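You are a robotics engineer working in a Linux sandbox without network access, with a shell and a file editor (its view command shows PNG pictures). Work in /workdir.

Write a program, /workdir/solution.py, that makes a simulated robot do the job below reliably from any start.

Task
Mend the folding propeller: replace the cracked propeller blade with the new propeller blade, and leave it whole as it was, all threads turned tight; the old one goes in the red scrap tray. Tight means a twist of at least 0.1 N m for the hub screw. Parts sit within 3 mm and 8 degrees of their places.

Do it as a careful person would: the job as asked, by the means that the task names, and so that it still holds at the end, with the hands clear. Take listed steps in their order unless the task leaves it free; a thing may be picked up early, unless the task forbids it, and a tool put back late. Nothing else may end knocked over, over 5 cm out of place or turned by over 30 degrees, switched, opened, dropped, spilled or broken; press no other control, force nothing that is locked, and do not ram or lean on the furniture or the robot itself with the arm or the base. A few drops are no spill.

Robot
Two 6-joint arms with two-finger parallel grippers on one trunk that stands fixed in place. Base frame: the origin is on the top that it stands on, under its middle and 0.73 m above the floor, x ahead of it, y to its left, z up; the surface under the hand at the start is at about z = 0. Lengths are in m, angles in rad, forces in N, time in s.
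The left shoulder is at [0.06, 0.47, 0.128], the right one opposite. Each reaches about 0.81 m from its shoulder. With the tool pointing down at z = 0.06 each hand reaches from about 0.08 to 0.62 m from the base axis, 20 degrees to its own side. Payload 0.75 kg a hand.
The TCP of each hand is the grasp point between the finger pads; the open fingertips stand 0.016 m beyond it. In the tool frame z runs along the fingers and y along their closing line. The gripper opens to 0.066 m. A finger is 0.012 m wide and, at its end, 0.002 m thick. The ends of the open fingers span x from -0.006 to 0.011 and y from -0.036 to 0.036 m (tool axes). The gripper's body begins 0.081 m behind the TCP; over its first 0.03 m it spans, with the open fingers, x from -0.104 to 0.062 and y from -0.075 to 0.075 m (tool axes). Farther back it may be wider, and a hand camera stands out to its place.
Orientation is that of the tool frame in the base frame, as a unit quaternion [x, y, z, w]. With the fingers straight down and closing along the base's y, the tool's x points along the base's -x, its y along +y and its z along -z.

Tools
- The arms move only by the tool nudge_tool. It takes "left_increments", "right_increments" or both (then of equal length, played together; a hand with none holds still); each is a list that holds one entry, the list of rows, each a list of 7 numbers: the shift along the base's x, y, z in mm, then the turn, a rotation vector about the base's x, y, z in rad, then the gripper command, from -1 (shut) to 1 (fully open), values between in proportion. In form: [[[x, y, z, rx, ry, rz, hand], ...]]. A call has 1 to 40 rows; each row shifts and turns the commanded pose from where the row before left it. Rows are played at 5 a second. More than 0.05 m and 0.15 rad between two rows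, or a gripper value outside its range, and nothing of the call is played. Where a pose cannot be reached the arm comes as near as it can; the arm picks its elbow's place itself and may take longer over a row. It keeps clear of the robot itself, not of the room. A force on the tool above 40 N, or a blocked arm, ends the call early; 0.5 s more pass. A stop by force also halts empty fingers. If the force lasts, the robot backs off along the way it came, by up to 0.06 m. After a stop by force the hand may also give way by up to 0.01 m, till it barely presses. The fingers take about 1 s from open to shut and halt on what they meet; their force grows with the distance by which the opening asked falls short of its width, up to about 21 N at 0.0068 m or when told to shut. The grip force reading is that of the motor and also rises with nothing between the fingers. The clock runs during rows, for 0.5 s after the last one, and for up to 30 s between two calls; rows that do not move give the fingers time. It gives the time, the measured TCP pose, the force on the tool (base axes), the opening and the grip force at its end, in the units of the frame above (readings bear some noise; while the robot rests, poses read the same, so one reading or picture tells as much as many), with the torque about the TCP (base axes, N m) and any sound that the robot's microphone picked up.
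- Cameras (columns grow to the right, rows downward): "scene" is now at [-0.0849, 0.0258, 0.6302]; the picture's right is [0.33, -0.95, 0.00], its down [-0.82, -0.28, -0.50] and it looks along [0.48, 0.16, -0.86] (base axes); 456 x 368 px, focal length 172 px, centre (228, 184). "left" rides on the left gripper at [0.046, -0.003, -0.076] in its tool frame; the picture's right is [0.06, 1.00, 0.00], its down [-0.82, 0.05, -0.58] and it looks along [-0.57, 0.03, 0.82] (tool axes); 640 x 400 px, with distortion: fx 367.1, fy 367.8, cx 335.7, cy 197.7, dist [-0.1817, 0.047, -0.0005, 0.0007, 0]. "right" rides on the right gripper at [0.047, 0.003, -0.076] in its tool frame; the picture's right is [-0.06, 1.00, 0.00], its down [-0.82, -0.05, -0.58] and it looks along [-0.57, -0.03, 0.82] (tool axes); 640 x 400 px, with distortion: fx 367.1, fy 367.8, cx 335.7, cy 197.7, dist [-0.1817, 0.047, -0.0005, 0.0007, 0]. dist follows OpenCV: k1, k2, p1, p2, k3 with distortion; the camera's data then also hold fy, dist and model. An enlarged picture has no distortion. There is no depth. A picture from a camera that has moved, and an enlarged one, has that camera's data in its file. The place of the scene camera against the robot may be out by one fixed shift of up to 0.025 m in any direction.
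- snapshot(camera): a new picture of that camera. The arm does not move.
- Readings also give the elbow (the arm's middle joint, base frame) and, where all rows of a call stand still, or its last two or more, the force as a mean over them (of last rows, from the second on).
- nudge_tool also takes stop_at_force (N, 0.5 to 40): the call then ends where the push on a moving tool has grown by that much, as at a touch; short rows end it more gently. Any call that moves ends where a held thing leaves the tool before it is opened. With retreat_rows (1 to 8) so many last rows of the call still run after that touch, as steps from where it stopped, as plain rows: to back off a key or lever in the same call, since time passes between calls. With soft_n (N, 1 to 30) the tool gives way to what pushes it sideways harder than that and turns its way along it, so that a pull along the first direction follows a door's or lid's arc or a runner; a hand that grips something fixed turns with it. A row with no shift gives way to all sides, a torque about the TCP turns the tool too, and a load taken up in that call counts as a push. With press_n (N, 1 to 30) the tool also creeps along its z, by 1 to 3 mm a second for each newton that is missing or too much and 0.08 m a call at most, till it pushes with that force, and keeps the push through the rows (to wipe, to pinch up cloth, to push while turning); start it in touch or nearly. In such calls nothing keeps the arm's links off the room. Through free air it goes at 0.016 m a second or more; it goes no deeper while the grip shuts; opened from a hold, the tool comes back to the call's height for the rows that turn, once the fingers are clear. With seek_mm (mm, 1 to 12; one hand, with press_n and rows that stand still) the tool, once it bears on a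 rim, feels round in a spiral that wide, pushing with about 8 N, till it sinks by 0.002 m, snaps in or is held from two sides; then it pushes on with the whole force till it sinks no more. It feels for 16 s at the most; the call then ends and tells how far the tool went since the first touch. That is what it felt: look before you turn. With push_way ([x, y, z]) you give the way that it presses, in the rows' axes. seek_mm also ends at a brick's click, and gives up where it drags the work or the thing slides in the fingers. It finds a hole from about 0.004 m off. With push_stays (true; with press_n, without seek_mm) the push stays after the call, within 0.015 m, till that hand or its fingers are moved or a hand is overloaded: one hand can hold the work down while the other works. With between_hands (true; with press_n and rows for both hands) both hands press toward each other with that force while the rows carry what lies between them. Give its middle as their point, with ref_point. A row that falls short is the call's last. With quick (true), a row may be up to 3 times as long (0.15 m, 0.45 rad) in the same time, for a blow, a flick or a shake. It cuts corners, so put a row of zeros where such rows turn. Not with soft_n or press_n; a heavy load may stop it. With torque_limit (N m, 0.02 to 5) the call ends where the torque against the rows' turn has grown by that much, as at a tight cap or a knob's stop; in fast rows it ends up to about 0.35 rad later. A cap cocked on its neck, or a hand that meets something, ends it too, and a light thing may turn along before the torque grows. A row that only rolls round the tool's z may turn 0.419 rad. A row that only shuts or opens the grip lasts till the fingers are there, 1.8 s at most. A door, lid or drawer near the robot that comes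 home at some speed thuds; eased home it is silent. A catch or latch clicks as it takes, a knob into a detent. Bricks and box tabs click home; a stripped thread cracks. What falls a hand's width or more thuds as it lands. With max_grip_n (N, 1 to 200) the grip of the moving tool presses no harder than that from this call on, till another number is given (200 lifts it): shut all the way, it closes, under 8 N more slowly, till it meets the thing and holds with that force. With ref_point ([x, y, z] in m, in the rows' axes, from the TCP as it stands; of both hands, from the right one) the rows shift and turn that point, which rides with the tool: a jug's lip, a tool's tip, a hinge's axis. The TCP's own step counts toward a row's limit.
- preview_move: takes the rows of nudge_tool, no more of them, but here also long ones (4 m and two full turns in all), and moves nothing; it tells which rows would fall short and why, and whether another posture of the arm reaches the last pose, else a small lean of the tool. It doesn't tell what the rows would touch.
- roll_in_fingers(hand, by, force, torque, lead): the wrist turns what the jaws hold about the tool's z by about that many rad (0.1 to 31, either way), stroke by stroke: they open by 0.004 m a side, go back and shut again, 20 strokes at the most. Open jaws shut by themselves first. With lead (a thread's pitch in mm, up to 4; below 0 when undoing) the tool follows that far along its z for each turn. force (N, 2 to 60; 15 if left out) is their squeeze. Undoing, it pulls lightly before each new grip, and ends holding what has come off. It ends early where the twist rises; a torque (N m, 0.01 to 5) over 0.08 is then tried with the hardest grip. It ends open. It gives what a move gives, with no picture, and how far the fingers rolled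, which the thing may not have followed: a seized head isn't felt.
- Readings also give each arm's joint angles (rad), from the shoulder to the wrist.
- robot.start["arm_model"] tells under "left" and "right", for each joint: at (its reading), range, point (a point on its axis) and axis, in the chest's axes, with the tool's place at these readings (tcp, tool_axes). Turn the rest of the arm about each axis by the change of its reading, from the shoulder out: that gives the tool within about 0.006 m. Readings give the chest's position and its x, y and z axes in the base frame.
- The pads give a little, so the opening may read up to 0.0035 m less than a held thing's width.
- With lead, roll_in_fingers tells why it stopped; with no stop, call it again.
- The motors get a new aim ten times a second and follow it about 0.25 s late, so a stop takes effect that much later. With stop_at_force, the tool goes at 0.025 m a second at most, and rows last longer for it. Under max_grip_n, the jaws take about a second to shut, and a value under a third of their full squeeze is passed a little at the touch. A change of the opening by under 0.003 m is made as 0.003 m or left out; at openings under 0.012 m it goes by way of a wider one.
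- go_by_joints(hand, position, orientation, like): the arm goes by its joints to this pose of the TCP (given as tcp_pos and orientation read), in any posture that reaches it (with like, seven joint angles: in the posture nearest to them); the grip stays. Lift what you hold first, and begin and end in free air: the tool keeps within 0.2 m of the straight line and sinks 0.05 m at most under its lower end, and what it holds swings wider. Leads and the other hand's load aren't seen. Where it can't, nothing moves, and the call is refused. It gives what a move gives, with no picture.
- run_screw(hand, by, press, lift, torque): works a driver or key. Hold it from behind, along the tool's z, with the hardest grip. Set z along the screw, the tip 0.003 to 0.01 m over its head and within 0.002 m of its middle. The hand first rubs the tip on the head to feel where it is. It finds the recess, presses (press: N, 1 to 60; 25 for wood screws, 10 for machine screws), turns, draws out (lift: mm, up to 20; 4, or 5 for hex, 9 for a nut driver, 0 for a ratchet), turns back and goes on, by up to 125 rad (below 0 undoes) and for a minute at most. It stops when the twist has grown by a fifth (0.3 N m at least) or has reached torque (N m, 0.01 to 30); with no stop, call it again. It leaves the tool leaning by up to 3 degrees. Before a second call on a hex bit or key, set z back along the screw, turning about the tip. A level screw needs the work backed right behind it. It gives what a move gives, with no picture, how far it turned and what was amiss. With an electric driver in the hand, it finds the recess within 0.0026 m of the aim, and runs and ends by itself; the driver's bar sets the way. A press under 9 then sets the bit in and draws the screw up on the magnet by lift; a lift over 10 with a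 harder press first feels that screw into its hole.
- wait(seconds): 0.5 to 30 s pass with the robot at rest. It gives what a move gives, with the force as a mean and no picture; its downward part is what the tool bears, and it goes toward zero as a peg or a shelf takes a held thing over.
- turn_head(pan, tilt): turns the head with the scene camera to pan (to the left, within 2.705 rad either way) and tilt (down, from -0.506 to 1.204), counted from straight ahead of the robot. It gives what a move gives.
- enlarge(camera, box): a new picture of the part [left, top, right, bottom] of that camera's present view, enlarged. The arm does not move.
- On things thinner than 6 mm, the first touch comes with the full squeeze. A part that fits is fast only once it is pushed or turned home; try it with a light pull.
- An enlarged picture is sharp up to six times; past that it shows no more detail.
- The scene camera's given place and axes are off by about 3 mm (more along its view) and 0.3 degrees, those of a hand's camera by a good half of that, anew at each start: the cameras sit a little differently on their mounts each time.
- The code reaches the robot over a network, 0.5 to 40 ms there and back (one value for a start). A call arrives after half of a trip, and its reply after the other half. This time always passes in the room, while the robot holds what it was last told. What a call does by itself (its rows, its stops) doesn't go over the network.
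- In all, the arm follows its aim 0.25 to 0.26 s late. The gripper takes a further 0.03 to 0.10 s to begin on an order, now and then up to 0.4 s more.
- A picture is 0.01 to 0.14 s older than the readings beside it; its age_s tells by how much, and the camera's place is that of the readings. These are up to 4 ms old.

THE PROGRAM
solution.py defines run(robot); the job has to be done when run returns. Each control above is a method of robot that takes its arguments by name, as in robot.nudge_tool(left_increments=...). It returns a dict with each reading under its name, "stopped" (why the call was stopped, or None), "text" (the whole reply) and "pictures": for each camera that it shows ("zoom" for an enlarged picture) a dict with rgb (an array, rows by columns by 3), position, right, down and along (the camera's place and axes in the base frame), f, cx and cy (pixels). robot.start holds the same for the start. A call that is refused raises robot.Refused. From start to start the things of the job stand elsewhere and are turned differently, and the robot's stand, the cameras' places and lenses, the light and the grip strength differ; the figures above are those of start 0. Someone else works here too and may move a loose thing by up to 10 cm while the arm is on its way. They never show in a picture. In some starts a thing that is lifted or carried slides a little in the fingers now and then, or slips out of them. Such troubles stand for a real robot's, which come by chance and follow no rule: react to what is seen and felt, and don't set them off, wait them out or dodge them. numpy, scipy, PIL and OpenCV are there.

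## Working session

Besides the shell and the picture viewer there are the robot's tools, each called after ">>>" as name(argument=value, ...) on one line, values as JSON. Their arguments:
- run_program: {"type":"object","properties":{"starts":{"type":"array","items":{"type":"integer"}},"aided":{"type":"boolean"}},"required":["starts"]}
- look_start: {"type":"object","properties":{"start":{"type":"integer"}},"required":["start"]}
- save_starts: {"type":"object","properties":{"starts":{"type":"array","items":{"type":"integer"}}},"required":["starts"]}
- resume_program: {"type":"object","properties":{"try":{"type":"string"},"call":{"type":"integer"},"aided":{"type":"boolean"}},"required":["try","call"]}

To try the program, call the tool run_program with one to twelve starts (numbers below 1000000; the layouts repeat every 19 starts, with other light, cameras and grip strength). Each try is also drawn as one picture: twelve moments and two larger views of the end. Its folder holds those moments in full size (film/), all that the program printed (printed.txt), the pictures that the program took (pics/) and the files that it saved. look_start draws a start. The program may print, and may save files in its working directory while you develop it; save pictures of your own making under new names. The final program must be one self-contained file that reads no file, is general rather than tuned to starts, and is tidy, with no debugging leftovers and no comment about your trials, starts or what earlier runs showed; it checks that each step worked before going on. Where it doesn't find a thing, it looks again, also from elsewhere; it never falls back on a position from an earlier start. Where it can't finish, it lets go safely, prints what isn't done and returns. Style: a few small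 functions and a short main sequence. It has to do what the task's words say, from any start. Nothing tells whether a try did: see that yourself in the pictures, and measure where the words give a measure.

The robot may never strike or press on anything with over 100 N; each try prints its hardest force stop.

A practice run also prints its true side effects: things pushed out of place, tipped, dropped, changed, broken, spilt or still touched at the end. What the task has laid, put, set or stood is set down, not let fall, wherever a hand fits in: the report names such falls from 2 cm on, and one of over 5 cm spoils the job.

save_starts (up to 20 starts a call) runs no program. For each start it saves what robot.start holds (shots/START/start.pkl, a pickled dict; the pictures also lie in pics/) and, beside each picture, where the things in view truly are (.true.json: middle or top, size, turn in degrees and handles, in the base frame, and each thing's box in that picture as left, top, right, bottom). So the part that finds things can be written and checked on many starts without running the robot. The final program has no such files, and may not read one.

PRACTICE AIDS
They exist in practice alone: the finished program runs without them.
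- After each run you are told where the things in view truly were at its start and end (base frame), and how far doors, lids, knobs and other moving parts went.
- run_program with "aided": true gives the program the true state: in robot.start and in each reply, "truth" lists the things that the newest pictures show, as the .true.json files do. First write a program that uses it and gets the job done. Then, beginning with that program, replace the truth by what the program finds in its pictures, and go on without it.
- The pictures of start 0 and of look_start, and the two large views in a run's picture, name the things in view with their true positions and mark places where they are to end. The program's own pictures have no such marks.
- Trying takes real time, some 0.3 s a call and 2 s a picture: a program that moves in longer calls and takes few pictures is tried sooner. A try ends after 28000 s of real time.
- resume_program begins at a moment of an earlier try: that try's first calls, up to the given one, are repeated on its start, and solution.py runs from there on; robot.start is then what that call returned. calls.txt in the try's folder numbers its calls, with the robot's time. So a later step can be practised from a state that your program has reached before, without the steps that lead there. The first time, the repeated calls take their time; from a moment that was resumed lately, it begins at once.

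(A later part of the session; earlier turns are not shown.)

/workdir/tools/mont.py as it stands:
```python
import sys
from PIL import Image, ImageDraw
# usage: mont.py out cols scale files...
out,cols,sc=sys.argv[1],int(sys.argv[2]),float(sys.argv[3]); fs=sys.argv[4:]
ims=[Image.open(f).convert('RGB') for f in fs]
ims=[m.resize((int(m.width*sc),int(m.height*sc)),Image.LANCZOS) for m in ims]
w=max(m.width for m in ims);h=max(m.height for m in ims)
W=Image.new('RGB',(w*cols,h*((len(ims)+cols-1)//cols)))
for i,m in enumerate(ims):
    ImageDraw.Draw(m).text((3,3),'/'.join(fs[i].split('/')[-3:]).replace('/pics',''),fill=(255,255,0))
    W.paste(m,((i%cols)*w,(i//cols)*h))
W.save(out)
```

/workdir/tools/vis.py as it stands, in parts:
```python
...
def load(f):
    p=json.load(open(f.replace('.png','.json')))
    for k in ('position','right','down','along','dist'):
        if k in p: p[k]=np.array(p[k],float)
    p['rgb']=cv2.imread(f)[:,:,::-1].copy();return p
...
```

```bash
cd /workdir && cat core.py
```

```text
"""Mend the folding propeller.  Lengths are in mm, angles in rad, poses are 4 x 4 matrices."""
from functools import cached_property

import cv2
import numpy as np
from numpy.linalg import inv, norm, solve
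from scipy.linalg import block_diag
from scipy.ndimage import map_coordinates
from scipy.spatial.transform import Rotation


class Failure(Exception):
    """A step did not work and cannot be retried."""


# ---------------------------------------------------------------- geometry

def pose(place=(0, 0, 0), turn=(0, 0, 0)):
    T = np.eye(4)
    T[:3, :3] = Rotation.from_rotvec(turn).as_matrix()
    T[:3, 3] = place
    return T


def frame(place, axes):
    return pose(place, Rotation.from_matrix(np.transpose(axes)).as_rotvec())


def flat(x, y, z=0, yaw=0):
    return pose((x, y, z), (0, 0, yaw))


def down(x, y, z, yaw=0, pitch=0):
    """A tool pose with the fingers down; the camera looks along the yaw."""
    return flat(x, y, z, yaw) @ pose(turn=(0, np.pi + pitch, 0))


def above(T, height):
    return flat(0, 0, height) @ T


def apply(T, points):
    return np.asarray(points, float) @ T[:3, :3].T + T[:3, 3]


def minus(A, B):
    """The shift and the turn, in base axes, that take B to A."""
    return np.r_[A[:3, 3] - B[:3, 3], Rotation.from_matrix(A[:3, :3] @ B[:3, :3].T).as_rotvec()]


def plus(T, step):
    moved = pose(turn=step[3:]) @ T
    moved[:3, 3] = T[:3, 3] + step[:3]
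    return moved


def yaw_of(T):
    return np.arctan2(T[1, 0], T[0, 0])


def wrap(angle):
    return (angle + np.pi) % (2 * np.pi) - np.pi


def adjoint(T):
    """Turns small motions in T's own axes into twists about the base origin."""
    R = T[:3, :3]
    return np.block([[R, np.cross(T[:3, 3], R.T).T], [np.zeros((3, 3)), R]])


def lathe(profile, x=0, y=0, n=48):
    angle = np.arange(n) * 2 * np.pi / n
    return np.vstack([np.c_[x + r * np.cos(angle), y + r * np.sin(angle), np.full(n, z)] for r, z in profile])


def grid(xs, ys, zs):
    return np.array([(x, y, z) for x in xs for y in ys for z in zs], float)


# ---------------------------------------------------------------- what is known of poses

class Belief:
    """One Kalman filter over the errors of the arms, the cameras and the things."""

    def __init__(self):
        self.cov = np.zeros((0, 0))
        self.members = []

    def enrol(self, member, sigma):
        member.slot = np.arange(len(sigma)) + len(self.cov)
        self.cov = block_diag(self.cov, np.diag(np.square(sigma)))
        self.members.append(member)

    def fade(self, slot, keep, sigma):
        self.cov[slot] *= keep
        self.cov[:, slot] *= keep
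        self.cov[slot, slot] += np.square(sigma)

    def correct(self, step):
        for member in self.members:
            member.correct(step[member.slot])


class Body:
    """A rigid thing whose uncertain pose rides on a parent: the table, an arm or another body."""

    def __init__(self, belief, name='', outlines=(), marks=()):
        self.belief, self.name, self.outlines, self.marks = belief, name, outlines, marks
        self.parent, self.local = None, pose()
        belief.enrol(self, np.zeros(6))

    def put(self, local, sigma, parent=None):
        self.parent, self.local = parent, local
        self.belief.fade(self.slot, 0, sigma)

    def correct(self, step):
        self.local = self.local @ pose(step[:3], step[3:])

    @property
    def pose(self):
        return self.parent.pose @ self.local if self.parent else self.local

    def twists(self):
        G = self.parent.twists() if self.parent else np.zeros((6, len(self.belief.cov)))
        G[:, self.slot] = adjoint(self.pose)
        return G


def lying(shift, turn):
    """The uncertainty of a thing that rests on a level surface."""
    return shift, shift, .3, .002, .002, turn


# ---------------------------------------------------------------- pictures

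MAT_COLOUR = np.array([.285, .385, .33])
EDGE_CHANNELS = dict(light=(1, 1, 1), dark=(-1, -1, -1), any=(1, 1, 1), orange=(2, 0, -2),
                     red=(2, -2, 0), yellow=(1, 1, -2), blue=(0, -4, 4), solid=(5, -6, 1))


def white_balance(rgb):
    """Channel gains that give the green mat its usual colour."""
    pixels = rgb.reshape(-1, 3) + 1.
    mat = np.median(pixels[(pixels[:, 1] > 1.12 * pixels[:, 0]) & (pixels[:, 1] > pixels[:, 2])], axis=0)
    return MAT_COLOUR * mat.sum() / mat


class View:
    """A picture, the camera body that took it and the hulls that block it."""

    def __init__(self, picture, eye, gains, blinds=()):
        self.eye, self.dist = eye, picture.get('dist')
        self.focal = np.array([picture['f'], picture.get('fy', picture['f'])])
        self.centre = np.array([picture['cx'], picture['cy']]) - .5
        self.image = cv2.GaussianBlur((picture['rgb'] * gains).astype(np.float32), (0, 0), .7)
        self.size = np.array(self.image.shape[1::-1])
        self.clear = np.zeros(self.image.shape[:2], np.uint8)
        self.clear[2:-2, 2:-2] = 1
        for hull in blinds:
            rim = self.pixels(self.rim(hull)[0], 1.3).astype(np.int32)
            cv2.fillPoly(self.clear, [rim], 0)

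    def pixels(self, P, limit=2.):
        """Pixels of points that are given in the camera's axes."""
        x = P[..., :2] / np.maximum(P[..., 2:], 1)
        if self.dist is not None:
            k1, k2, p1, p2, _ = self.dist
            a, b = x[..., :1], x[..., 1:]
            r2 = np.minimum(a * a + b * b, limit ** 2)
            skew = np.concatenate([2 * p1 * a * b + p2 * (r2 + 2 * a * a), p1 * (r2 + 2 * b * b) + 2 * p2 * a * b], -1)
            x = x * (1 + k1 * r2 + k2 * r2 * r2) + skew
        return x * self.focal + self.centre

    def project(self, points):
        return self.pixels(apply(inv(self.eye.pose), points))

    def shows(self, u):
        return map_coordinates(self.clear, [u[..., 1], u[..., 0]], order=0) > 0

    def rim(self, hull, step=5):
        """Points along the silhouette of a convex hull, and its tangents, in the camera's axes."""
        P = apply(inv(self.eye.pose), hull)
        P[:, 2] = np.maximum(P[:, 2], 5)
        u = (P[:, :2] / P[:, 2:] * self.focal).astype(np.float32)
        ring = cv2.convexHull(u, returnPoints=False).ravel()
        length = norm(u[np.roll(ring, -1)] - u[ring], axis=1) + 1e-6
        ends = np.cumsum(length)
        count = int(np.clip(ends[-1] / step, 12, 400))
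        along = (np.arange(count) + .5) * ends[-1] / count
        i = np.searchsorted(ends, along)
        A, B, w = P[ring[i]], P[np.roll(ring, -1)[i]], ((ends[i] - along) / length[i])[:, None]
        w = w / A[:, 2:] / (w / A[:, 2:] + (1 - w) / B[:, 2:])
        return A * w + B * (1 - w), B - A

    def outline(self, hull):
        """The visible silhouette: its points in space, their pixels and their outward normals."""
        P, tangent = self.rim(hull)
        u = self.pixels(P)
        t = self.pixels(P + 1e-4 * tangent) - u
        t /= norm(t, axis=1, keepdims=True) + 1e-12
        seen = self.shows(u)
        return apply(self.eye.pose, P[seen]), u[seen], np.c_[t[:, 1], -t[:, 0]][seen]

    @cached_property
    def channels(self):
        level = cv2.blur(self.image.sum(2), (41, 41)) + 60
        return {name: self.image @ np.float32(mix) / level for name, mix in EDGE_CHANNELS.items()}

    @cached_property
    def colours(self):
        """How much each pixel looks like each colour, from 0 to 1."""
        r, g, b = np.moveaxis(self.image / (self.image.sum(2, keepdims=True) + 15), 2, 0)
        mat = np.minimum((g - r - .03) / .04, (g - b) / .025)
        raw = dict(mat=mat, solid=1 - mat, blue=(b - g - .02) / .04,
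                   orange=np.minimum((r - g - .06) / .08, (g - b - .04) / .05),
                   red=np.minimum((r - g - .12) / .1, (.13 - g + b) / .05),
                   yellow=np.minimum((g - b - .08) / .05, (.16 - np.abs(r - g)) / .05))
        return {name: np.clip(value, 0, 1) for name, value in raw.items()}

    def chart(self, colour, xs, ys, z):
        """A map of one colour on a level plane; what is hidden counts as half."""
        u = self.project(np.dstack([*np.meshgrid(xs, ys, indexing='ij'), np.full((len(xs), len(ys)), z)]))
        value = map_coordinates(self.colours[colour], [u[..., 1], u[..., 0]], order=1)
        return np.where(self.shows(u), value, .5).astype(np.float32)

    def edges(self, channel, u, normal, reach):
        """The strongest fitting edge along each normal, and whether there is one."""
        s = np.arange(-reach - 1, reach + 1.01, .5)
        line = u[:, None] + s[:, None] * normal[:, None]
        profile = map_coordinates(self.channels[channel], [line[..., 1], line[..., 0]], order=1, mode='nearest')
        drop, s = (profile[:, :-4] - profile[:, 4:]) * self.shows(line[:, 2:-2]), s[2:-2]
        if channel == 'any':
            drop = np.abs(drop)
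        k = np.clip((drop * (1 - .4 * (s / reach) ** 2)).argmax(1), 1, len(s) - 2)
        a, b, c = (drop[np.arange(len(u)), k + i] for i in (-1, 0, 1))
        offset = s[k] + .5 * np.clip(.5 * (a - c) / np.minimum(a - 2 * b + c, -1e-9), -1, 1)
        return offset, (b > .04) & (np.abs(s[k]) < reach - .6)

    def best_shift(self, outlines, radius):
        """The shift in pixels at which the outlines lie best on the picture's edges."""
        step = max(1, radius // 30)
        shifts = np.arange(-radius, radius + 1, step)
        score = np.zeros((len(shifts), len(shifts)))
        for channel in {channel for _, channel in outlines}:
            slope = np.array(np.gradient(cv2.GaussianBlur(self.channels[channel], (0, 0), .7 * step + .3)))
            slope *= self.clear / (norm(slope, axis=0) + .02 / step)
            gy, gx = np.pad(slope, ((0, 0), (radius, radius), (radius, radius)))
            for hull in (hull for hull, name in outlines if name == channel):
                _, u, normal = self.outline(hull)
                for (x, y), (nx, ny) in zip(np.round(u).astype(int), normal):
                    window = np.s_[y:y + 2 * radius + 1:step, x:x + 2 * radius + 1:step]
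                    drop = -gx[window] * nx - gy[window] * ny
                    score += (drop if channel == 'any' else np.maximum(drop, 0)) ** 4
        row, column = np.unravel_index(score.argmax(), score.shape)
        return np.array([shifts[column], shifts[row]])


def placed(body, outlines):
    return [(apply(body.pose, hull), channel) for hull, channel in outlines]


def pixel_slopes(view, points):
    """How the pixels of points move with a twist about the base origin: n x 2 x 6."""
    u = view.project(points)
    slope = np.stack([(view.project(points + 1e-3 * axis) - u) / 1e-3 for axis in np.eye(3)], -1)
    return np.concatenate([slope, np.cross(points[:, None], slope)], -1)


def fit(view, body, outlines=None, least=.4):
    """Corrects the belief so that the body's outlines match the picture; tells whether they do."""
    belief, outlines = body.belief, outlines or body.outlines
    total, share = np.zeros(len(belief.cov)), 0
    middle = apply(body.pose, [np.vstack([hull for hull, _ in outlines]).mean(0)])
    slope = pixel_slopes(view, middle)[0] @ (body.twists() - view.eye.twists())
    radius = int(min(3 * np.sqrt(np.diag(slope @ belief.cov @ slope.T).max()) + 4, 110))
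    shift = view.best_shift(placed(body, outlines), radius)
    pixel = max(.6, .25 * view.focal[0] / norm(middle - view.eye.pose[:3, 3]))
    for reach in [r for r in (20, 14, 9) if r < radius / 3] + [6, 4, 3, 2.5]:
        found, count = [], 0
        for hull, channel in placed(body, outlines):
            points, u, normal = view.outline(hull)
            offset, good = view.edges(channel, u + shift, normal, reach)
            found.append(np.c_[points, normal, offset + normal @ shift][good])
            count += len(u)
        found = np.vstack(found)
        if len(found) < 8:
            share = 0
            break
        A = np.einsum('ni,nij->nj', found[:, 3:5], pixel_slopes(view, found[:, :3]))
        G = body.twists() - view.eye.twists()
        spread, wanted = G @ belief.cov @ G.T, found[:, 5] + A @ G @ total
        miss, shift = found[:, 5] - found[:, 3:5] @ shift, np.zeros(2)
        for scale in np.geomspace(reach, max(reach / 6, .6), 8):
            weight = (1 + (miss / scale) ** 2) ** -2 / pixel ** 2 * min(.5, 30 / len(found))
            info = A.T @ (A * weight[:, None])
            gain = belief.cov @ G.T @ inv(np.eye(6) + info @ spread)
            step = gain @ A.T @ (weight * wanted)
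            miss = wanted - A @ G @ step
        belief.correct(step - total)
        total, share = step, np.sum(np.abs(miss) < 1) / count
    if share >= least:
        belief.cov -= gain @ info @ G @ belief.cov
        belief.cov = (belief.cov + belief.cov.T) / 2
    else:
        belief.correct(-total)
    return share >= least


def find(view, body, centre, radius, yaws=np.arange(-np.pi, np.pi, .035), cell=2):
    """Searches a square of the table for the body's colour marks; gives the best pose and its score."""
    margin = int(max(norm(points[:, :2], axis=1).max() for points, _ in body.marks) / cell) + 1
    side = 2 * int(radius / cell) + 1
    offsets = (np.arange(side + 2 * margin) - margin - side // 2) * cell
    xs, ys = centre[0] + offsets, centre[1] + offsets
    charts = [view.chart(colour, xs, ys, points[0, 2]) for points, colour in body.marks]
    best = (0, 0, 0, 0)
    for yaw in yaws:
        score = 1
        for chart, (points, _) in zip(charts, body.marks):
            cells = np.round(apply(flat(0, 0, 0, yaw), points)[:, :2] / cell).astype(int) + margin
            score = score * sum(chart[i:i + side, j:j + side] for i, j in cells) / len(cells)
        i, j = np.unravel_index(score.argmax(), score.shape)
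        best = max(best, (score[i, j], xs[i + margin], ys[j + margin], yaw))
    return flat(best[1], best[2], 0, best[3]), best[0] ** (1 / len(charts))


def camera_pose(picture):
    return frame(1000 * np.array(picture['position']), [picture[k] for k in ('right', 'down', 'along')])


def zoom_box(view, point, width):
    """The part of a full view that spans so many mm around a point."""
    half = width / 2 * view.focal[0] / norm(point - view.eye.pose[:3, 3]) * view.size / view.size[0]
    half = half * np.clip(half[0], view.size[0] / 12, view.size[0] / 2) / half[0]
    middle = np.clip(view.project(point), half, view.size - half)
    return [int(a) for a in np.r_[middle - half, middle + half]]


class Head:
    """The scene camera."""

    def __init__(self, robot, belief):
        self.robot, self.eye = robot, Body(belief)
        robot.turn_head(pan=0, tilt=.95)
        picture = self.robot.snapshot(camera='scene')['pictures']['scene']
        self.eye.put(camera_pose(picture), (14, 14, 14, .006, .006, .006))
        self.gains = white_balance(picture['rgb'])
        self.wide = View(picture, self.eye, self.gains)

    def look(self, point, width, blinds=()):
        picture = self.robot.enlarge(camera='scene', box=zoom_box(self.wide, point, width))['pictures']['zoom']
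        return View(picture, self.eye, self.gains, blinds)


# ---------------------------------------------------------------- arms

JOINTS = [0, 1, 3, 4, 5, 6]
STIFFNESS = np.array([43, 265, 227, 10, 37, 10])
FRICTION_BAND = np.array([2.3, 10, 7, 2.3, 3.8, 2.3]) / 1000
JITTER = np.array([.5, 1.5, 1.5, 1, 1, 1]) / 1000
OFFSET_SIGMA = np.array([.035, .025, .025, .04, .05, .04])
FLEX_SIGMA = np.array([2, 3, 3, 4, 5, 4]) / 1000
FULL_OPEN = 66
STRAIGHT_ELBOW = .7


def finger(gap, side, length, margin=0):
    """The hull of one finger, in the tool's axes, from its tip back by so many mm."""
    return np.vstack([grid((-1.3 - .3 * back - margin, 9 + .185 * back + margin),
                           side * (gap / 2 + np.array([.07 * back - margin, 1.6 + .4 * back + margin])),
                           [16 - back]) for back in (0, length)])


class Arm:
    """One arm.  q is what the motors read, aim what they are told and offset what lies between q and the links."""

    def __init__(self, robot, belief, side):
        self.robot, self.belief, self.side = robot, belief, side
        model, chest = robot.start['arm_model'][side], np.array(robot.start['chest position'])
        self.zero, self.limits = np.array(model['at'])[JOINTS], np.array(model['range'])[JOINTS]
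        self.pivots = 1000 * (np.array(model['point'])[JOINTS] + chest)
        self.axes = np.array([axis / norm(axis) for axis in np.array(model['axis'])[JOINTS]])
        self.tool = frame(1000 * (model['tcp'] + chest), model['tool_axes'])
        self.error, self.lead, self.opening = np.zeros(12), np.zeros(6), FULL_OPEN
        belief.enrol(self, np.r_[OFFSET_SIGMA, FLEX_SIGMA])
        self.take(robot.start)
        self.aim, self.q_seen = self.q, self.q
        picture = robot.start['pictures'][side]
        self.mount = inv(self.read) @ camera_pose(picture)
        self.eye, self.gains = Body(belief), white_balance(picture['rgb'])
        self.eye.put(self.mount, (2, 2, 2, .003, .003, .003), self)
        self.wide = View(picture, self.eye, self.gains)
        self.limit_swing()

    def limit_swing(self):
        """Finds how far the shoulder may swing toward the trunk."""
        free, blocked = self.q[0], 2.
        for _ in range(8):
            swing = (free + blocked) / 2
            rows = self.rows([np.r_[angle, self.q[1:]] for angle in np.linspace(self.q[0], swing, 6)], [FULL_OPEN] * 6)
            if 'every row is in reach' in self.robot.preview_move(**{self.side + '_increments': [rows]}):
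                free = swing
            else:
                blocked = swing
        self.limits[0, 1] = free

    def forward(self, q):
        """The tool pose at these joint angles, and each joint's twist."""
        T, twists = np.eye(4), []
        for pivot, axis, angle in zip(self.pivots, self.axes, q - self.zero):
            way = T[:3, :3] @ axis
            twists.append(np.r_[np.cross(apply(T, pivot), way), way])
            T = T @ pose(pivot, axis * angle) @ pose(-pivot)
        return T @ self.tool, np.transpose(twists)

    def jacobian(self, q, point=(0, 0, 0)):
        T, J = self.forward(q)
        T = T @ pose(point)
        return T, np.vstack([J[:3] + np.cross(J[3:].T, T[:3, 3]).T, J[3:]])

    def inverse(self, T, q):
        scale = np.repeat([.001, 1], 3)
        for _ in range(40):
            now, J = self.jacobian(q)
            miss, J = minus(T, now) * scale, J * scale[:, None]
            if norm(miss) < 1e-6:
                break
            step = solve(J.T @ J + 1e-5 * np.eye(6), J.T @ miss)
            q = q + step / max(1, np.abs(step).max() / .3)
        return q

    def correct(self, step):
        self.error = self.error + step

    @property
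    def offset(self):
        return self.error[:6] + self.error[6:]

    @property
    def pose(self):
        return self.forward(self.q + self.offset)[0]

    def twists(self):
        G = np.zeros((6, len(self.belief.cov)))
        G[:, self.slot] = np.tile(self.forward(self.q + self.offset)[1], 2)
        return G

    def take(self, reply):
        self.reply, self.joints = reply, np.array(reply[self.side + '_joint angles'])[JOINTS]
        self.read = pose(1000 * np.array(reply[self.side + '_tcp_pos']),
                         Rotation.from_quat(reply[self.side + '_orientation']).as_rotvec())
        self.q, self.gap = self.inverse(self.read, self.joints), 1000 * reply[self.side + '_finger_gap']
        return reply

    def look(self, point=None, width=None, blinds=None):
        """A picture of the hand's camera, enlarged round a point if one is given."""
        if point is None:
            picture = self.robot.snapshot(camera=self.side)['pictures'][self.side]
        else:
            picture = self.robot.enlarge(camera=self.side, box=zoom_box(self.wide, point, width))['pictures']['zoom']
        self.q = self.inverse(camera_pose(picture) @ inv(self.mount), self.q)
        keep = np.exp(-norm((self.q - self.q_seen) * [1, 1, 1, 1, 1, .3]) / .5 - .02)
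        self.belief.fade(self.slot[6:], keep, FLEX_SIGMA * np.sqrt(1 - keep ** 2))
        self.error[6:] *= keep
        self.q_seen = self.q
        if blinds is None:
            blinds = [apply(self.pose, finger(self.gap, side, 72, .7)) for side in (-1, 1)]
        return View(picture, self.eye, self.gains, blinds)

    def rows(self, aims, openings):
        poses = [self.forward(aim)[0] for aim in [self.aim, *aims]]
        return [[*map(float, minus(B, A)), float(np.clip(2 * opening / FULL_OPEN - 1, -1, 1))]
                for A, B, opening in zip(poses, poses[1:], openings)]

    def send(self, aims, openings=None, **options):
        """Plays a list of joint aims; gives the reason of an early stop, if any."""
        openings = openings or [self.opening] * len(aims)
        for i in range(0, len(aims), 40):
            rows = self.rows(aims[i:i + 40], openings[i:i + 40])
            stop = self.take(self.robot.nudge_tool(**{self.side + '_increments': [rows]}, **options))['stopped']
            self.aim, self.opening = self.q if stop else aims[i:i + 40][-1], openings[i:i + 40][-1]
            if stop:
                return stop
        return None

    def sync(self, T=None):
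        """Moves by the joints, through free air, after which the aim is known exactly."""
        self.aim = self.q if T is None else self.plan(T, 0)
        T = self.forward(self.aim)[0]
        self.take(self.robot.go_by_joints(hand=self.side, position=list(T[:3, 3] / 1000),
                                          orientation=list(Rotation.from_matrix(T[:3, :3]).as_quat()),
                                          like=list(np.insert(self.aim, 2, 0))))
        self.lead = np.zeros(6)

    def solve(self, T, q):
        return self.inverse(T, q + self.offset) - self.offset

    def plan(self, T, margin=1.):
        """The joint angles for a pose, or None where it is not in easy reach."""
        q = self.solve(T, np.array([.9, .2, 1.4, 0, 1.4, 0]))
        q[5] = wrap(q[5])
        room = margin * np.array([.025, .1, .1, .1, .08, .05])
        within = np.all((q > self.limits[:, 0] + room) & (q < self.limits[:, 1] - room)) and q[2] > STRAIGHT_ELBOW
        return q if within and norm(minus(T, self.forward(q + self.offset)[0])) < .01 else None

    def play(self, qs, **options):
        """Runs through joint angles, with each aim ahead of its joint by the friction band."""
        start, joints, lead = self.q, self.joints, self.lead
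        sag, aims = self.aim - start - lead * FRICTION_BAND, []
        for before, q in zip([start, *qs], qs):
            lead = np.clip(lead + (q - before) / .0005, -1, 1)
            aims.append(q + sag + lead * FRICTION_BAND)
        stop = self.send(aims, **options)
        moved = self.joints - joints
        stuck = np.clip((self.aim - sag - start - moved) / FRICTION_BAND, -1, 1)
        self.lead = np.where((np.abs(moved) > .004) & (moved * lead > 0), lead, stuck)
        return stop

    def line(self, T, step):
        A, qs = self.pose, [self.q]
        way = minus(T, A)
        count = int(np.ceil(max(norm(way[:3]) / step, norm(way[3:]) / .1, 1)))
        for share in np.arange(1, count + 1) / count:
            qs.append(self.solve(plus(A, way * share), qs[-1]))
        return qs[1:]

    def go(self, T, step=25, **options):
        return self.play(self.line(T, step), **options)

    def swing(self, T, step=30):
        """Goes to a pose in free air on a line in joint space, which stays within the joints' limits."""
        q = self.plan(T, .3)
        if q is None:
            raise Failure(f'the {self.side} arm cannot reach {T[:3, 3].round()}')
        poses = [self.forward(between)[0] for between in np.linspace(self.q, q, 9)]
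        ways = np.array([minus(B, A) for A, B in zip(poses, poses[1:])])
        count = int(8 * max(norm(ways[:, :3], axis=1).max() / step, norm(ways[:, 3:], axis=1).max() / .11)) + 1
        stop = self.play(list(np.linspace(self.q, q, count + 1)[1:]))
        if stop or np.abs(self.q - q).max() > .06:
            raise Failure(f'the {self.side} arm was held up on its way: {stop}')

    def trim(self, T, slack=1., point=(0, 0, 0), tries=6):
        """Closes in on a pose, each time with the few joints that do so best; tells whether it got there."""
        weight = 1 / (slack * np.array([.4, .4, .8, .01, .01, .01]))
        subsets = [[j for j in range(6) if bits >> j & 1] for bits in range(1, 64)]
        for attempt in range(tries + 1):
            now, J = self.jacobian(self.q + self.offset, point)
            miss, J = minus(T @ pose(point), now) * weight, J * weight[:, None]
            if norm(miss) < 1.3 or attempt == tries or norm(miss[:3] / weight[:3]) > 15:
                return norm(miss) < 3
            options = []
            for use in subsets:
                step = np.zeros(6)
                step[use] = solve(J[:, use].T @ J[:, use] + np.eye(len(use)) / .03 ** 2, J[:, use].T @ miss)
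                jitter = JITTER * np.where(step * self.lead > .8 * np.abs(step), 1, 1.5)
                cost = norm(miss - J @ step) ** 2 + norm(step / .03) ** 2 + norm((J * jitter)[:, use]) ** 2
                options.append((cost, tuple(step)))
            self.play([self.q + min(options)[1]])

    def roll(self, *moves, rate=.14, **options):
        """Turns the last joint alone through pairs of angle and opening."""
        aims, openings = [self.aim], []
        for angle, opening in moves:
            count = max(1, int(np.ceil(abs(angle) / rate)))
            aims += [aims[-1] + np.eye(6)[5] * angle * i / count for i in range(1, count + 1)]
            openings += [opening] * count
        return self.send(aims[1:], openings, **options)

    def jaws(self, opening, **options):
        self.send([self.aim], [opening], **options)
        return self.gap
```

```bash
cd /workdir && cat models.py job.py dev.py e.py
```

```text
# ---------------------------------------------------------------- the things

def handle(profile):
    """Rounded square sections along x; the driver's axis is the x axis, 15.5 above the table."""
    angle = np.arange(32) * np.pi / 16
    square = np.c_[np.cos(angle), np.sin(angle)]
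    square /= norm(square, 3.2, axis=1, keepdims=True)
    return np.vstack([np.c_[np.full(32, x), square * [r, .91 * r] + [0, 15.5]] for x, r in profile])


def aerofoil(profile):
    return np.vstack([grid([x], sides, [5]) for x, *sides in profile])


BASE = [(grid((-30, 30), (-180, 180), (0, 6)), 'blue')] + [
    (lathe([(4.3, 8.4)], x, y), 'light') for x in (-19.5, 19.5) for y in (-110, 110)]
CAP = [(lathe([(26.7, 0), (26.7, 7.3), (14.5, 14.3)]), 'orange'),
       (lathe([(14, 14), (14, 25), (11.4, 31.2), (6.5, 34.3), (2, 36)]), 'orange')]
HUB = [(lathe([(27, 72), (27, 75.3), (26.3, 76)]), 'any'), (lathe([(7.5, 76), (7.5, 87.5)]), 'any'),
       (lathe([(3, 88), (3, 98)]), 'any')] + [(lathe([(5.25, 76), (5.25, 78.7), (4.4, 80)], 0, y), 'any') for y in (-18, 18)]
TRAY = [(grid((-115, 115), (-37.5, 37.5), (0, 22)), 'red')]
DRIVER = [(handle([(-102, 7), (-100, 12), (-96, 15.5), (-90, 16.8), (-84, 17)]), 'yellow'),
          (handle([(-84, 17), (-50, 17), (-40, 15.8), (-20, 12.2)]), 'dark'),
          (handle([(-20, 12.2), (-8, 13.3), (-2, 12), (2, 7)]), 'yellow'),
          (handle([(2, 3), (97, 3), (102, .5)]), 'solid')]
BLADE = [(lathe([(12, 0), (12, 10)]), 'solid'),
         (aerofoil([(25, -9, 9), (50, -14, 14), (75, -16.5, 16.5), (110, -15, 15), (145, -10, 10), (162, -6, 6), (168, -2, 2)]), 'solid')]

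JIG_MARKS = [(grid((-24, -18), np.r_[-150:-59:15, 60:151:15], [6]), 'blue'), (lathe([(10, 88), (20, 88)], n=8), 'orange'),
             (grid([-42], np.r_[-170:171:20], [0]), 'mat')]
TRAY_MARKS = [(grid(np.r_[-108:109:18], (-28, 0, 28), [15]), 'red'), (grid((-130, 130), (-20, 0, 20), [15]), 'mat')]
DRIVER_MARKS = [(grid((-95, -89), (-8, 0, 8), [18]), 'yellow'), (grid((-13, -5), (-6, 0, 6), [18]), 'yellow'),
                (grid(np.r_[-75:-25:12], (-8, 8), [18]), 'solid'), (grid(np.r_[20:91:10], [0], [15]), 'solid'),
                (grid(np.r_[-90:91:20], (-28, 28), [15]), 'mat')]
BLADE_MARKS = [(grid((150, 155, 160), (-2, 2), [5]), 'orange'),
               (np.vstack([grid(np.r_[-6:140:12], [0], [5]), grid((60, 80, 100), (-10, 10), [5])]), 'solid'),
               (np.vstack([grid(np.r_[0:161:20], (-24, 24), [5]), grid((-22, 178), (-8, 0, 8), [5])]), 'mat')]


# ---------------------------------------------------------------- the bench

SAFE_Z = 170


class Bench:
    """The robot's parts and the things of the job."""

    def __init__(self, robot):
        self.robot, self.belief = robot, Belief()
        self.left, self.right = (Arm(robot, self.belief, side) for side in ('left', 'right'))
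        self.head = Head(robot, self.belief)
        self.jig = Body(self.belief, 'jig', BASE, JIG_MARKS)
        self.cap = Body(self.belief, 'cap', CAP)
        self.tray = Body(self.belief, 'tray', TRAY, TRAY_MARKS)
        self.driver = Body(self.belief, 'screwdriver', DRIVER, DRIVER_MARKS)
        self.new = Body(self.belief, 'new blade', BLADE, BLADE_MARKS)


def calibrate_fingers(arm):
    """Finds where the camera sits relative to the fingertips."""
    fingers = Body(arm.belief, 'fingers', [(finger(arm.gap, side, 50), 'dark') for side in (-1, 1)])
    fingers.put(pose(), np.zeros(6), arm)
    return fit(arm.look(apply(arm.pose, (2, 0, 14)), 105, blinds=()), fingers)


def survey(bench):
    head, jig = bench.head, bench.jig
    view = head.look(np.array([250, -30, 0]), 900)
    place, score = find(view, jig, (250, -30), 370)
    jig.put(place, lying(30, .06))
    capped = BASE + [(hull + (0, 0, 75), channel) for hull, channel in CAP]
    fit(head.look(place[:3, 3], 450), jig, capped)
    for thing in (bench.tray, bench.driver, bench.new):
        place, score = find(view, thing, (250, -30), 370)
        thing.put(place, lying(10, .06))
        print(thing.name, score)
        fit(head.look(place[:3, 3], 380), thing, least=.25)
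    arm = bench.right
    for hover in (down(-25, 0, 170), down(-90, -110, 170, .6, -.2), down(-20, 10, 150, -.5)):
        arm.swing(jig.pose @ hover)
        fit(arm.look(), jig, capped)

import pickle, sys
np.set_printoptions(precision=3,suppress=True,linewidth=170)
NS=[0];LOUD=[1]
def pr(d): return str(np.round(np.r_[d[:3],np.degrees(d[3:])],1))
def save(v,outlines=(),name='o',pts=None):
    im=np.clip(v.image,0,255).astype(np.uint8).copy();im[v.clear==0]=im[v.clear==0]//2+np.uint8([60,0,60])
    for V,ch in outlines:
        for u in v.outline(V)[1]: cv2.circle(im,tuple(int(a*16) for a in u),8,(255,255,0),-1,cv2.LINE_AA,4)
    if pts is not None:
        for u in v.project(np.atleast_2d(pts)): cv2.circle(im,tuple(int(a*16) for a in u),24,(255,0,255),-1,cv2.LINE_AA,4)
    NS[0]+=1;cv2.imwrite('v%03d_%s.png'%(NS[0],name.replace(' ','_')),im[:,:,::-1])
_fit=fit
def fit(view,body,outlines=None,least=.4):
    A=inv(view.eye.pose)@body.pose;B=body.pose;ok=_fit(view,body,outlines,least);ol=placed(body,outlines or body.outlines);n=m=0
    for h,c in ol:
        _,u,nn=view.outline(h);o,g=view.edges(c,u,nn,2.5);n+=len(u);m+=int((g&(abs(o)<1)).sum())
    if LOUD[0]:
        save(view,ol,body.name);print('  fit%d'%NS[0],body.name,ok,m,n,'rel',pr(minus(inv(view.eye.pose)@body.pose,A)),'at',pr(minus(body.pose,np.eye(4))))
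    return ok
def show(a,tag='',T=None):
    r=a.reply;print(tag,a.side[0],'t%.0f'%r['time_s'],pr(minus(a.pose,down(0,0,0) if T is None else T)),'F',np.array(r[a.side+'_wrist_force']),'gap %.1f'%a.gap,(r['stopped'] or '')[:90],r.get('heard') or '')
def truths(robot,cam='scene'): return robot.snapshot(camera=cam).get('truth',[])
def truth(robot,*names,cam='scene'):
    for t in truths(robot,cam):
        if any(n in t['name'] for n in names): print('   T',t['name'],t.get('centre'),'yaw',t['yaw'],'tilt',t.get('tilt'),t.get('foot_top_z'))
class _P(pickle.Pickler):
    def persistent_id(s,o):
        if hasattr(o,'Refused') and not isinstance(o,type): return 'robot'
        if isinstance(o,type) and o.__name__ in globals() and globals()[o.__name__] is o and o.__module__ not in sys.modules: return o.__name__
        if isinstance(o,type) and o.__name__ in ('Belief','Body','View','Head','Arm','Job'): return o.__name__
def keep(obj,name='state'): _P(open(name+'.pkl','wb')).dump(obj)
def restore(robot,f):
    u=pickle.Unpickler(open('/workdir/runs/'+f,'rb'))
    class U(pickle.Unpickler):
        def persistent_load(s,k): return robot if k=='robot' else globals()[k]
    return U(open('/workdir/runs/'+f,'rb')).load()
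def run(robot):
    b=Bench(robot);R=b.right;print(R.limits[0],b.left.limits[0])
    for a in (b.left,R): calibrate_fingers(a);print(pr(minus(a.eye.local,a.mount)))
    b.left.swing(down(300,330,220,-.5))
    survey(b);print(np.degrees(R.error),np.degrees(np.sqrt(np.diag(b.belief.cov)[R.slot])))
    for t in (b.jig,b.tray,b.driver,b.new): print(t.name,t.pose[:3,3],np.degrees(yaw_of(t.pose)))
    keep(b)
```

View /workdir/start0/pics/000_scene.png

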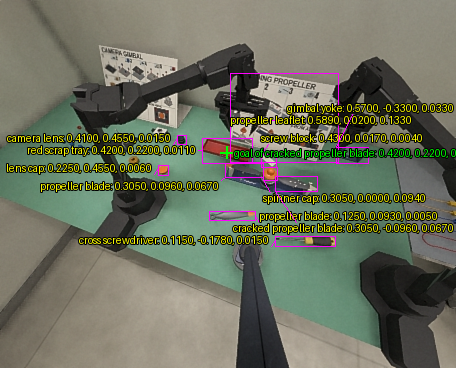

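```bash
cd /workdir && ls runs | tail -5 && ls runs/042_start10 && cat runs/042_start10/printed.txt && cat runs/042_start10/calls.txt | cut -c1-120 | tail -15; python3 -c "
import pickle
L=pickle.load(open('layouts.pkl','rb'))
for k in (L if isinstance(L,dict) else range(len(L))): print(k,L[k])
" | cut -c1-260
```

```text
038_start0
039_start0
040_start0
041_start10
042_start10
calls.txt
film
film.png
pics
printed.txt
solution.py
state.pkl
v001_fingers.png
v002_fingers.png
v003_jig.png
v004_tray.png
v005_screwdriver.png
v006_new_blade.png
v007_jig.png
v008_jig.png
v009_jig.png
[-3.054  1.346] [-3.054  1.344]
  fit1 fingers True 120 148 rel [ 0.1  0.2 -2.1  0.   0.   0. ] at [ 348.6   54.7  254.4   -0.4 -179.5   -1.1]
[-1.  -0.1  1.8  0.  -0.  -0. ]
  fit2 fingers True 111 152 rel [ 0.5 -1.4 -2.2  0.  -0.  -0. ] at [ 299.2 -187.2  253.2    0.5 -179.5    0.9]
[-2.4 -0.6  1.  -0.  -0.   0. ]
  fit3 jig True 121 271 rel [ 0.9 -2.6 10.6  0.1  0.2  0.4] at [317.6 -97.2  -0.    0.   -0.    0.1]
tray 1.0
  fit4 tray True 74 147 rel [-1.6 -2.3  3.4 -0.2  3.3  4.6] at [429.9 123.3  -0.    0.    0.   89.2]
screwdriver 0.99415934
  fit5 screwdriver True 65 161 rel [-3.7  1.9 -1.6 -0.   0.8  1. ] at [ 152.6 -237.7    0.    -0.     0.   109.5]
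new blade 0.99936664
  fit6 new blade True 34 91 rel [ 1.2 -1.5  1.5  0.  -0.6 -0.9] at [211.4 111.2  -0.   -0.    0.   71.7]
  fit7 jig True 193 402 rel [ -8.9 -14.9 -11.4   1.9  -1.9   2.1] at [ 312.4 -101.8    0.     0.    -0.    -0. ]
  fit8 jig True 162 264 rel [ 1.2  0.5 -1.3  0.1 -0.   0. ] at [ 310.  -102.4    0.     0.    -0.    -0.1]
  fit9 jig True 130 298 rel [-0.   0.3 -0.8 -0.   0.1  0. ] at [ 310.3 -102.2    0.     0.    -0.    -0.1]
[ 0.04   0.461 -0.341 -1.485 -1.364 -2.411 -0.02   0.05   0.014 -0.009 -0.038 -0.009] [0.482 0.432 0.574 0.248 0.377 0.496 0.093 0.135 0.146 0.17  0.211 0.188]
jig [ 310.339 -102.195    0.03 ] -0.10426553183183301
tray [424.544 118.667  -0.015] 88.97500530657386
screwdriver [ 145.167 -240.357    0.005] 109.3527402365933
new blade [205.714 108.049  -0.015] 71.55917793700371
18 1.9 s snapshot
19 1.9 s enlarge
20 2.1 s enlarge
21 5.3 s nudge_tool
22 5.4 s enlarge
23 6.0 s enlarge
24 6.4 s enlarge
25 7.0 s enlarge
26 7.5 s enlarge
27 9.2 s nudge_tool
28 9.2 s snapshot
29 11.1 s nudge_tool
30 11.1 s snapshot
31 14.0 s nudge_tool
32 14.0 s snapshot
0 {'new': (0.125, 0.093, -66.0), 'hub': (0.305, 0.0), 'tray': (0.42, 0.22, -90.0), 'blk': (0.43, 0.017, -120.0), 'drv': (0.115, -0.178, 106.0)}
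1 {'new': (0.194, 0.057, -133.0), 'hub': (0.355, -0.05), 'tray': (0.47, 0.17, -90.0), 'drv': (0.173, -0.236, 78.0), 'blk': (0.423, -0.137, -96.0)}
2 {'new': (0.185, 0.082, 171.0), 'hub': (0.355, -0.05), 'tray': (0.47, 0.17, -90.0), 'drv': (0.377, -0.308, 45.0), 'blk': (0.455, -0.158, -113.0)}
3 {'new': (0.19, 0.233, -125.0), 'hub': (0.255, -0.05), 'tray': (0.347, 0.028, -89.0), 'blk': (0.347, -0.211, -62.0), 'drv': (0.115, -0.156, 61.0)}
4 {'new': (0.162, -0.085, -46.0), 'hub': (0.355, -0.15), 'tray': (0.47, 0.07, -90.0), 'drv': (0.269, -0.349, 114.0), 'blk': (0.462, -0.307, -124.0)}
5 {'new': (0.061, 0.144, 33.0), 'hub': (0.305, -0.05), 'blk': (0.402, -0.201, -113.0), 'tray': (0.42, 0.17, -90.0), 'drv': (0.134, -0.133, 118.0)}
6 {'new': (0.142, 0.074, -128.0), 'hub': (0.305, -0.05), 'tray': (0.42, 0.17, -90.0), 'blk': (0.386, -0.032, -77.0), 'drv': (0.156, -0.258, 78.0)}
7 {'new': (0.173, 0.041, -155.0), 'hub': (0.355, -0.05), 'blk': (0.459, -0.202, -72.0), 'drv': (0.175, -0.215, 52.0), 'tray': (0.47, 0.17, -90.0)}
8 {'new': (0.191, 0.049, -26.0), 'hub': (0.355, -0.05), 'tray': (0.47, 0.17, -90.0), 'blk': (0.462, -0.112, -117.0), 'drv': (0.165, -0.235, 67.0)}
9 {'new': (0.164, 0.031, -69.0), 'tray': (0.37, 0.17, -90.0), 'blk': (0.382, -0.201, -83.0), 'drv': (0.037, -0.174, 102.0)}
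10 {'new': (0.228, 0.184, 71.0), 'hub': (0.305, -0.1), 'tray': (0.42, 0.12, -90.0), 'blk': (0.4, -0.156, -108.0), 'drv': (0.143, -0.237, 109.0)}
11 {'new': (0.185, 0.105, 28.0), 'hub': (0.355, -0.05), 'drv': (0.24, -0.141, 92.0), 'tray': (0.47, 0.17, -90.0), 'blk': (0.461, -0.139, -57.0)}
12 {'new': (0.156, 0.084, -91.0), 'hub': (0.305, -0.05), 'tray': (0.42, 0.17, -90.0), 'blk': (0.429, -0.169, -122.0), 'drv': (0.127, -0.152, 92.0)}
13 {'new': (0.309, 0.201, -4.0), 'hub': (0.355, -0.1), 'drv': (0.23, -0.281, 114.0), 'blk': (0.485, -0.187, -80.0), 'tray': (0.47, 0.12, -90.0)}
14 {'new': (0.179, 0.053, 30.0), 'hub': (0.355, -0.1), 'tray': (0.47, 0.12, -90.0), 'drv': (0.126, -0.173, 122.0), 'blk': (0.507, -0.134, -90.0)}
15 {'new': (0.129, 0.074, -79.0), 'hub': (0.305, -0.1), 'tray': (0.42, 0.12, -90.0), 'blk': (0.419, -0.137, -107.0), 'drv': (0.123, -0.203, 111.0)}
16 {'new': (0.175, 0.003, -171.0), 'hub': (0.355, -0.05), 'blk': (0.433, -0.214, -109.0), 'drv': (0.229, -0.258, 85.0), 'tray': (0.424, 0.05, -90.0)}
17 {'new': (0.061, 0.107, 178.0), 'hub': (0.305, -0.1), 'tray': (0.42, 0.12, -90.0), 'blk': (0.408, -0.122, -104.0), 'drv': (0.142, -0.205, 65.0)}
18 {'new': (0.186, 0.161, 144.0), 'hub': (0.305, -0.1), 'tray': (0.42, 0.12, -90.0), 'blk': (0.406, -0.13, -117.0), 'drv': (0.11, -0.225, 91.0)}
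```

```bash
cd /workdir/runs/042_start10 && python3 ../../tools/mont.py /tmp/m.png 3 0.85 v003_jig.png v004_tray.png v005_screwdriver.png v006_new_blade.png v007_jig.png v009_jig.png
```

```text
(no output)
```

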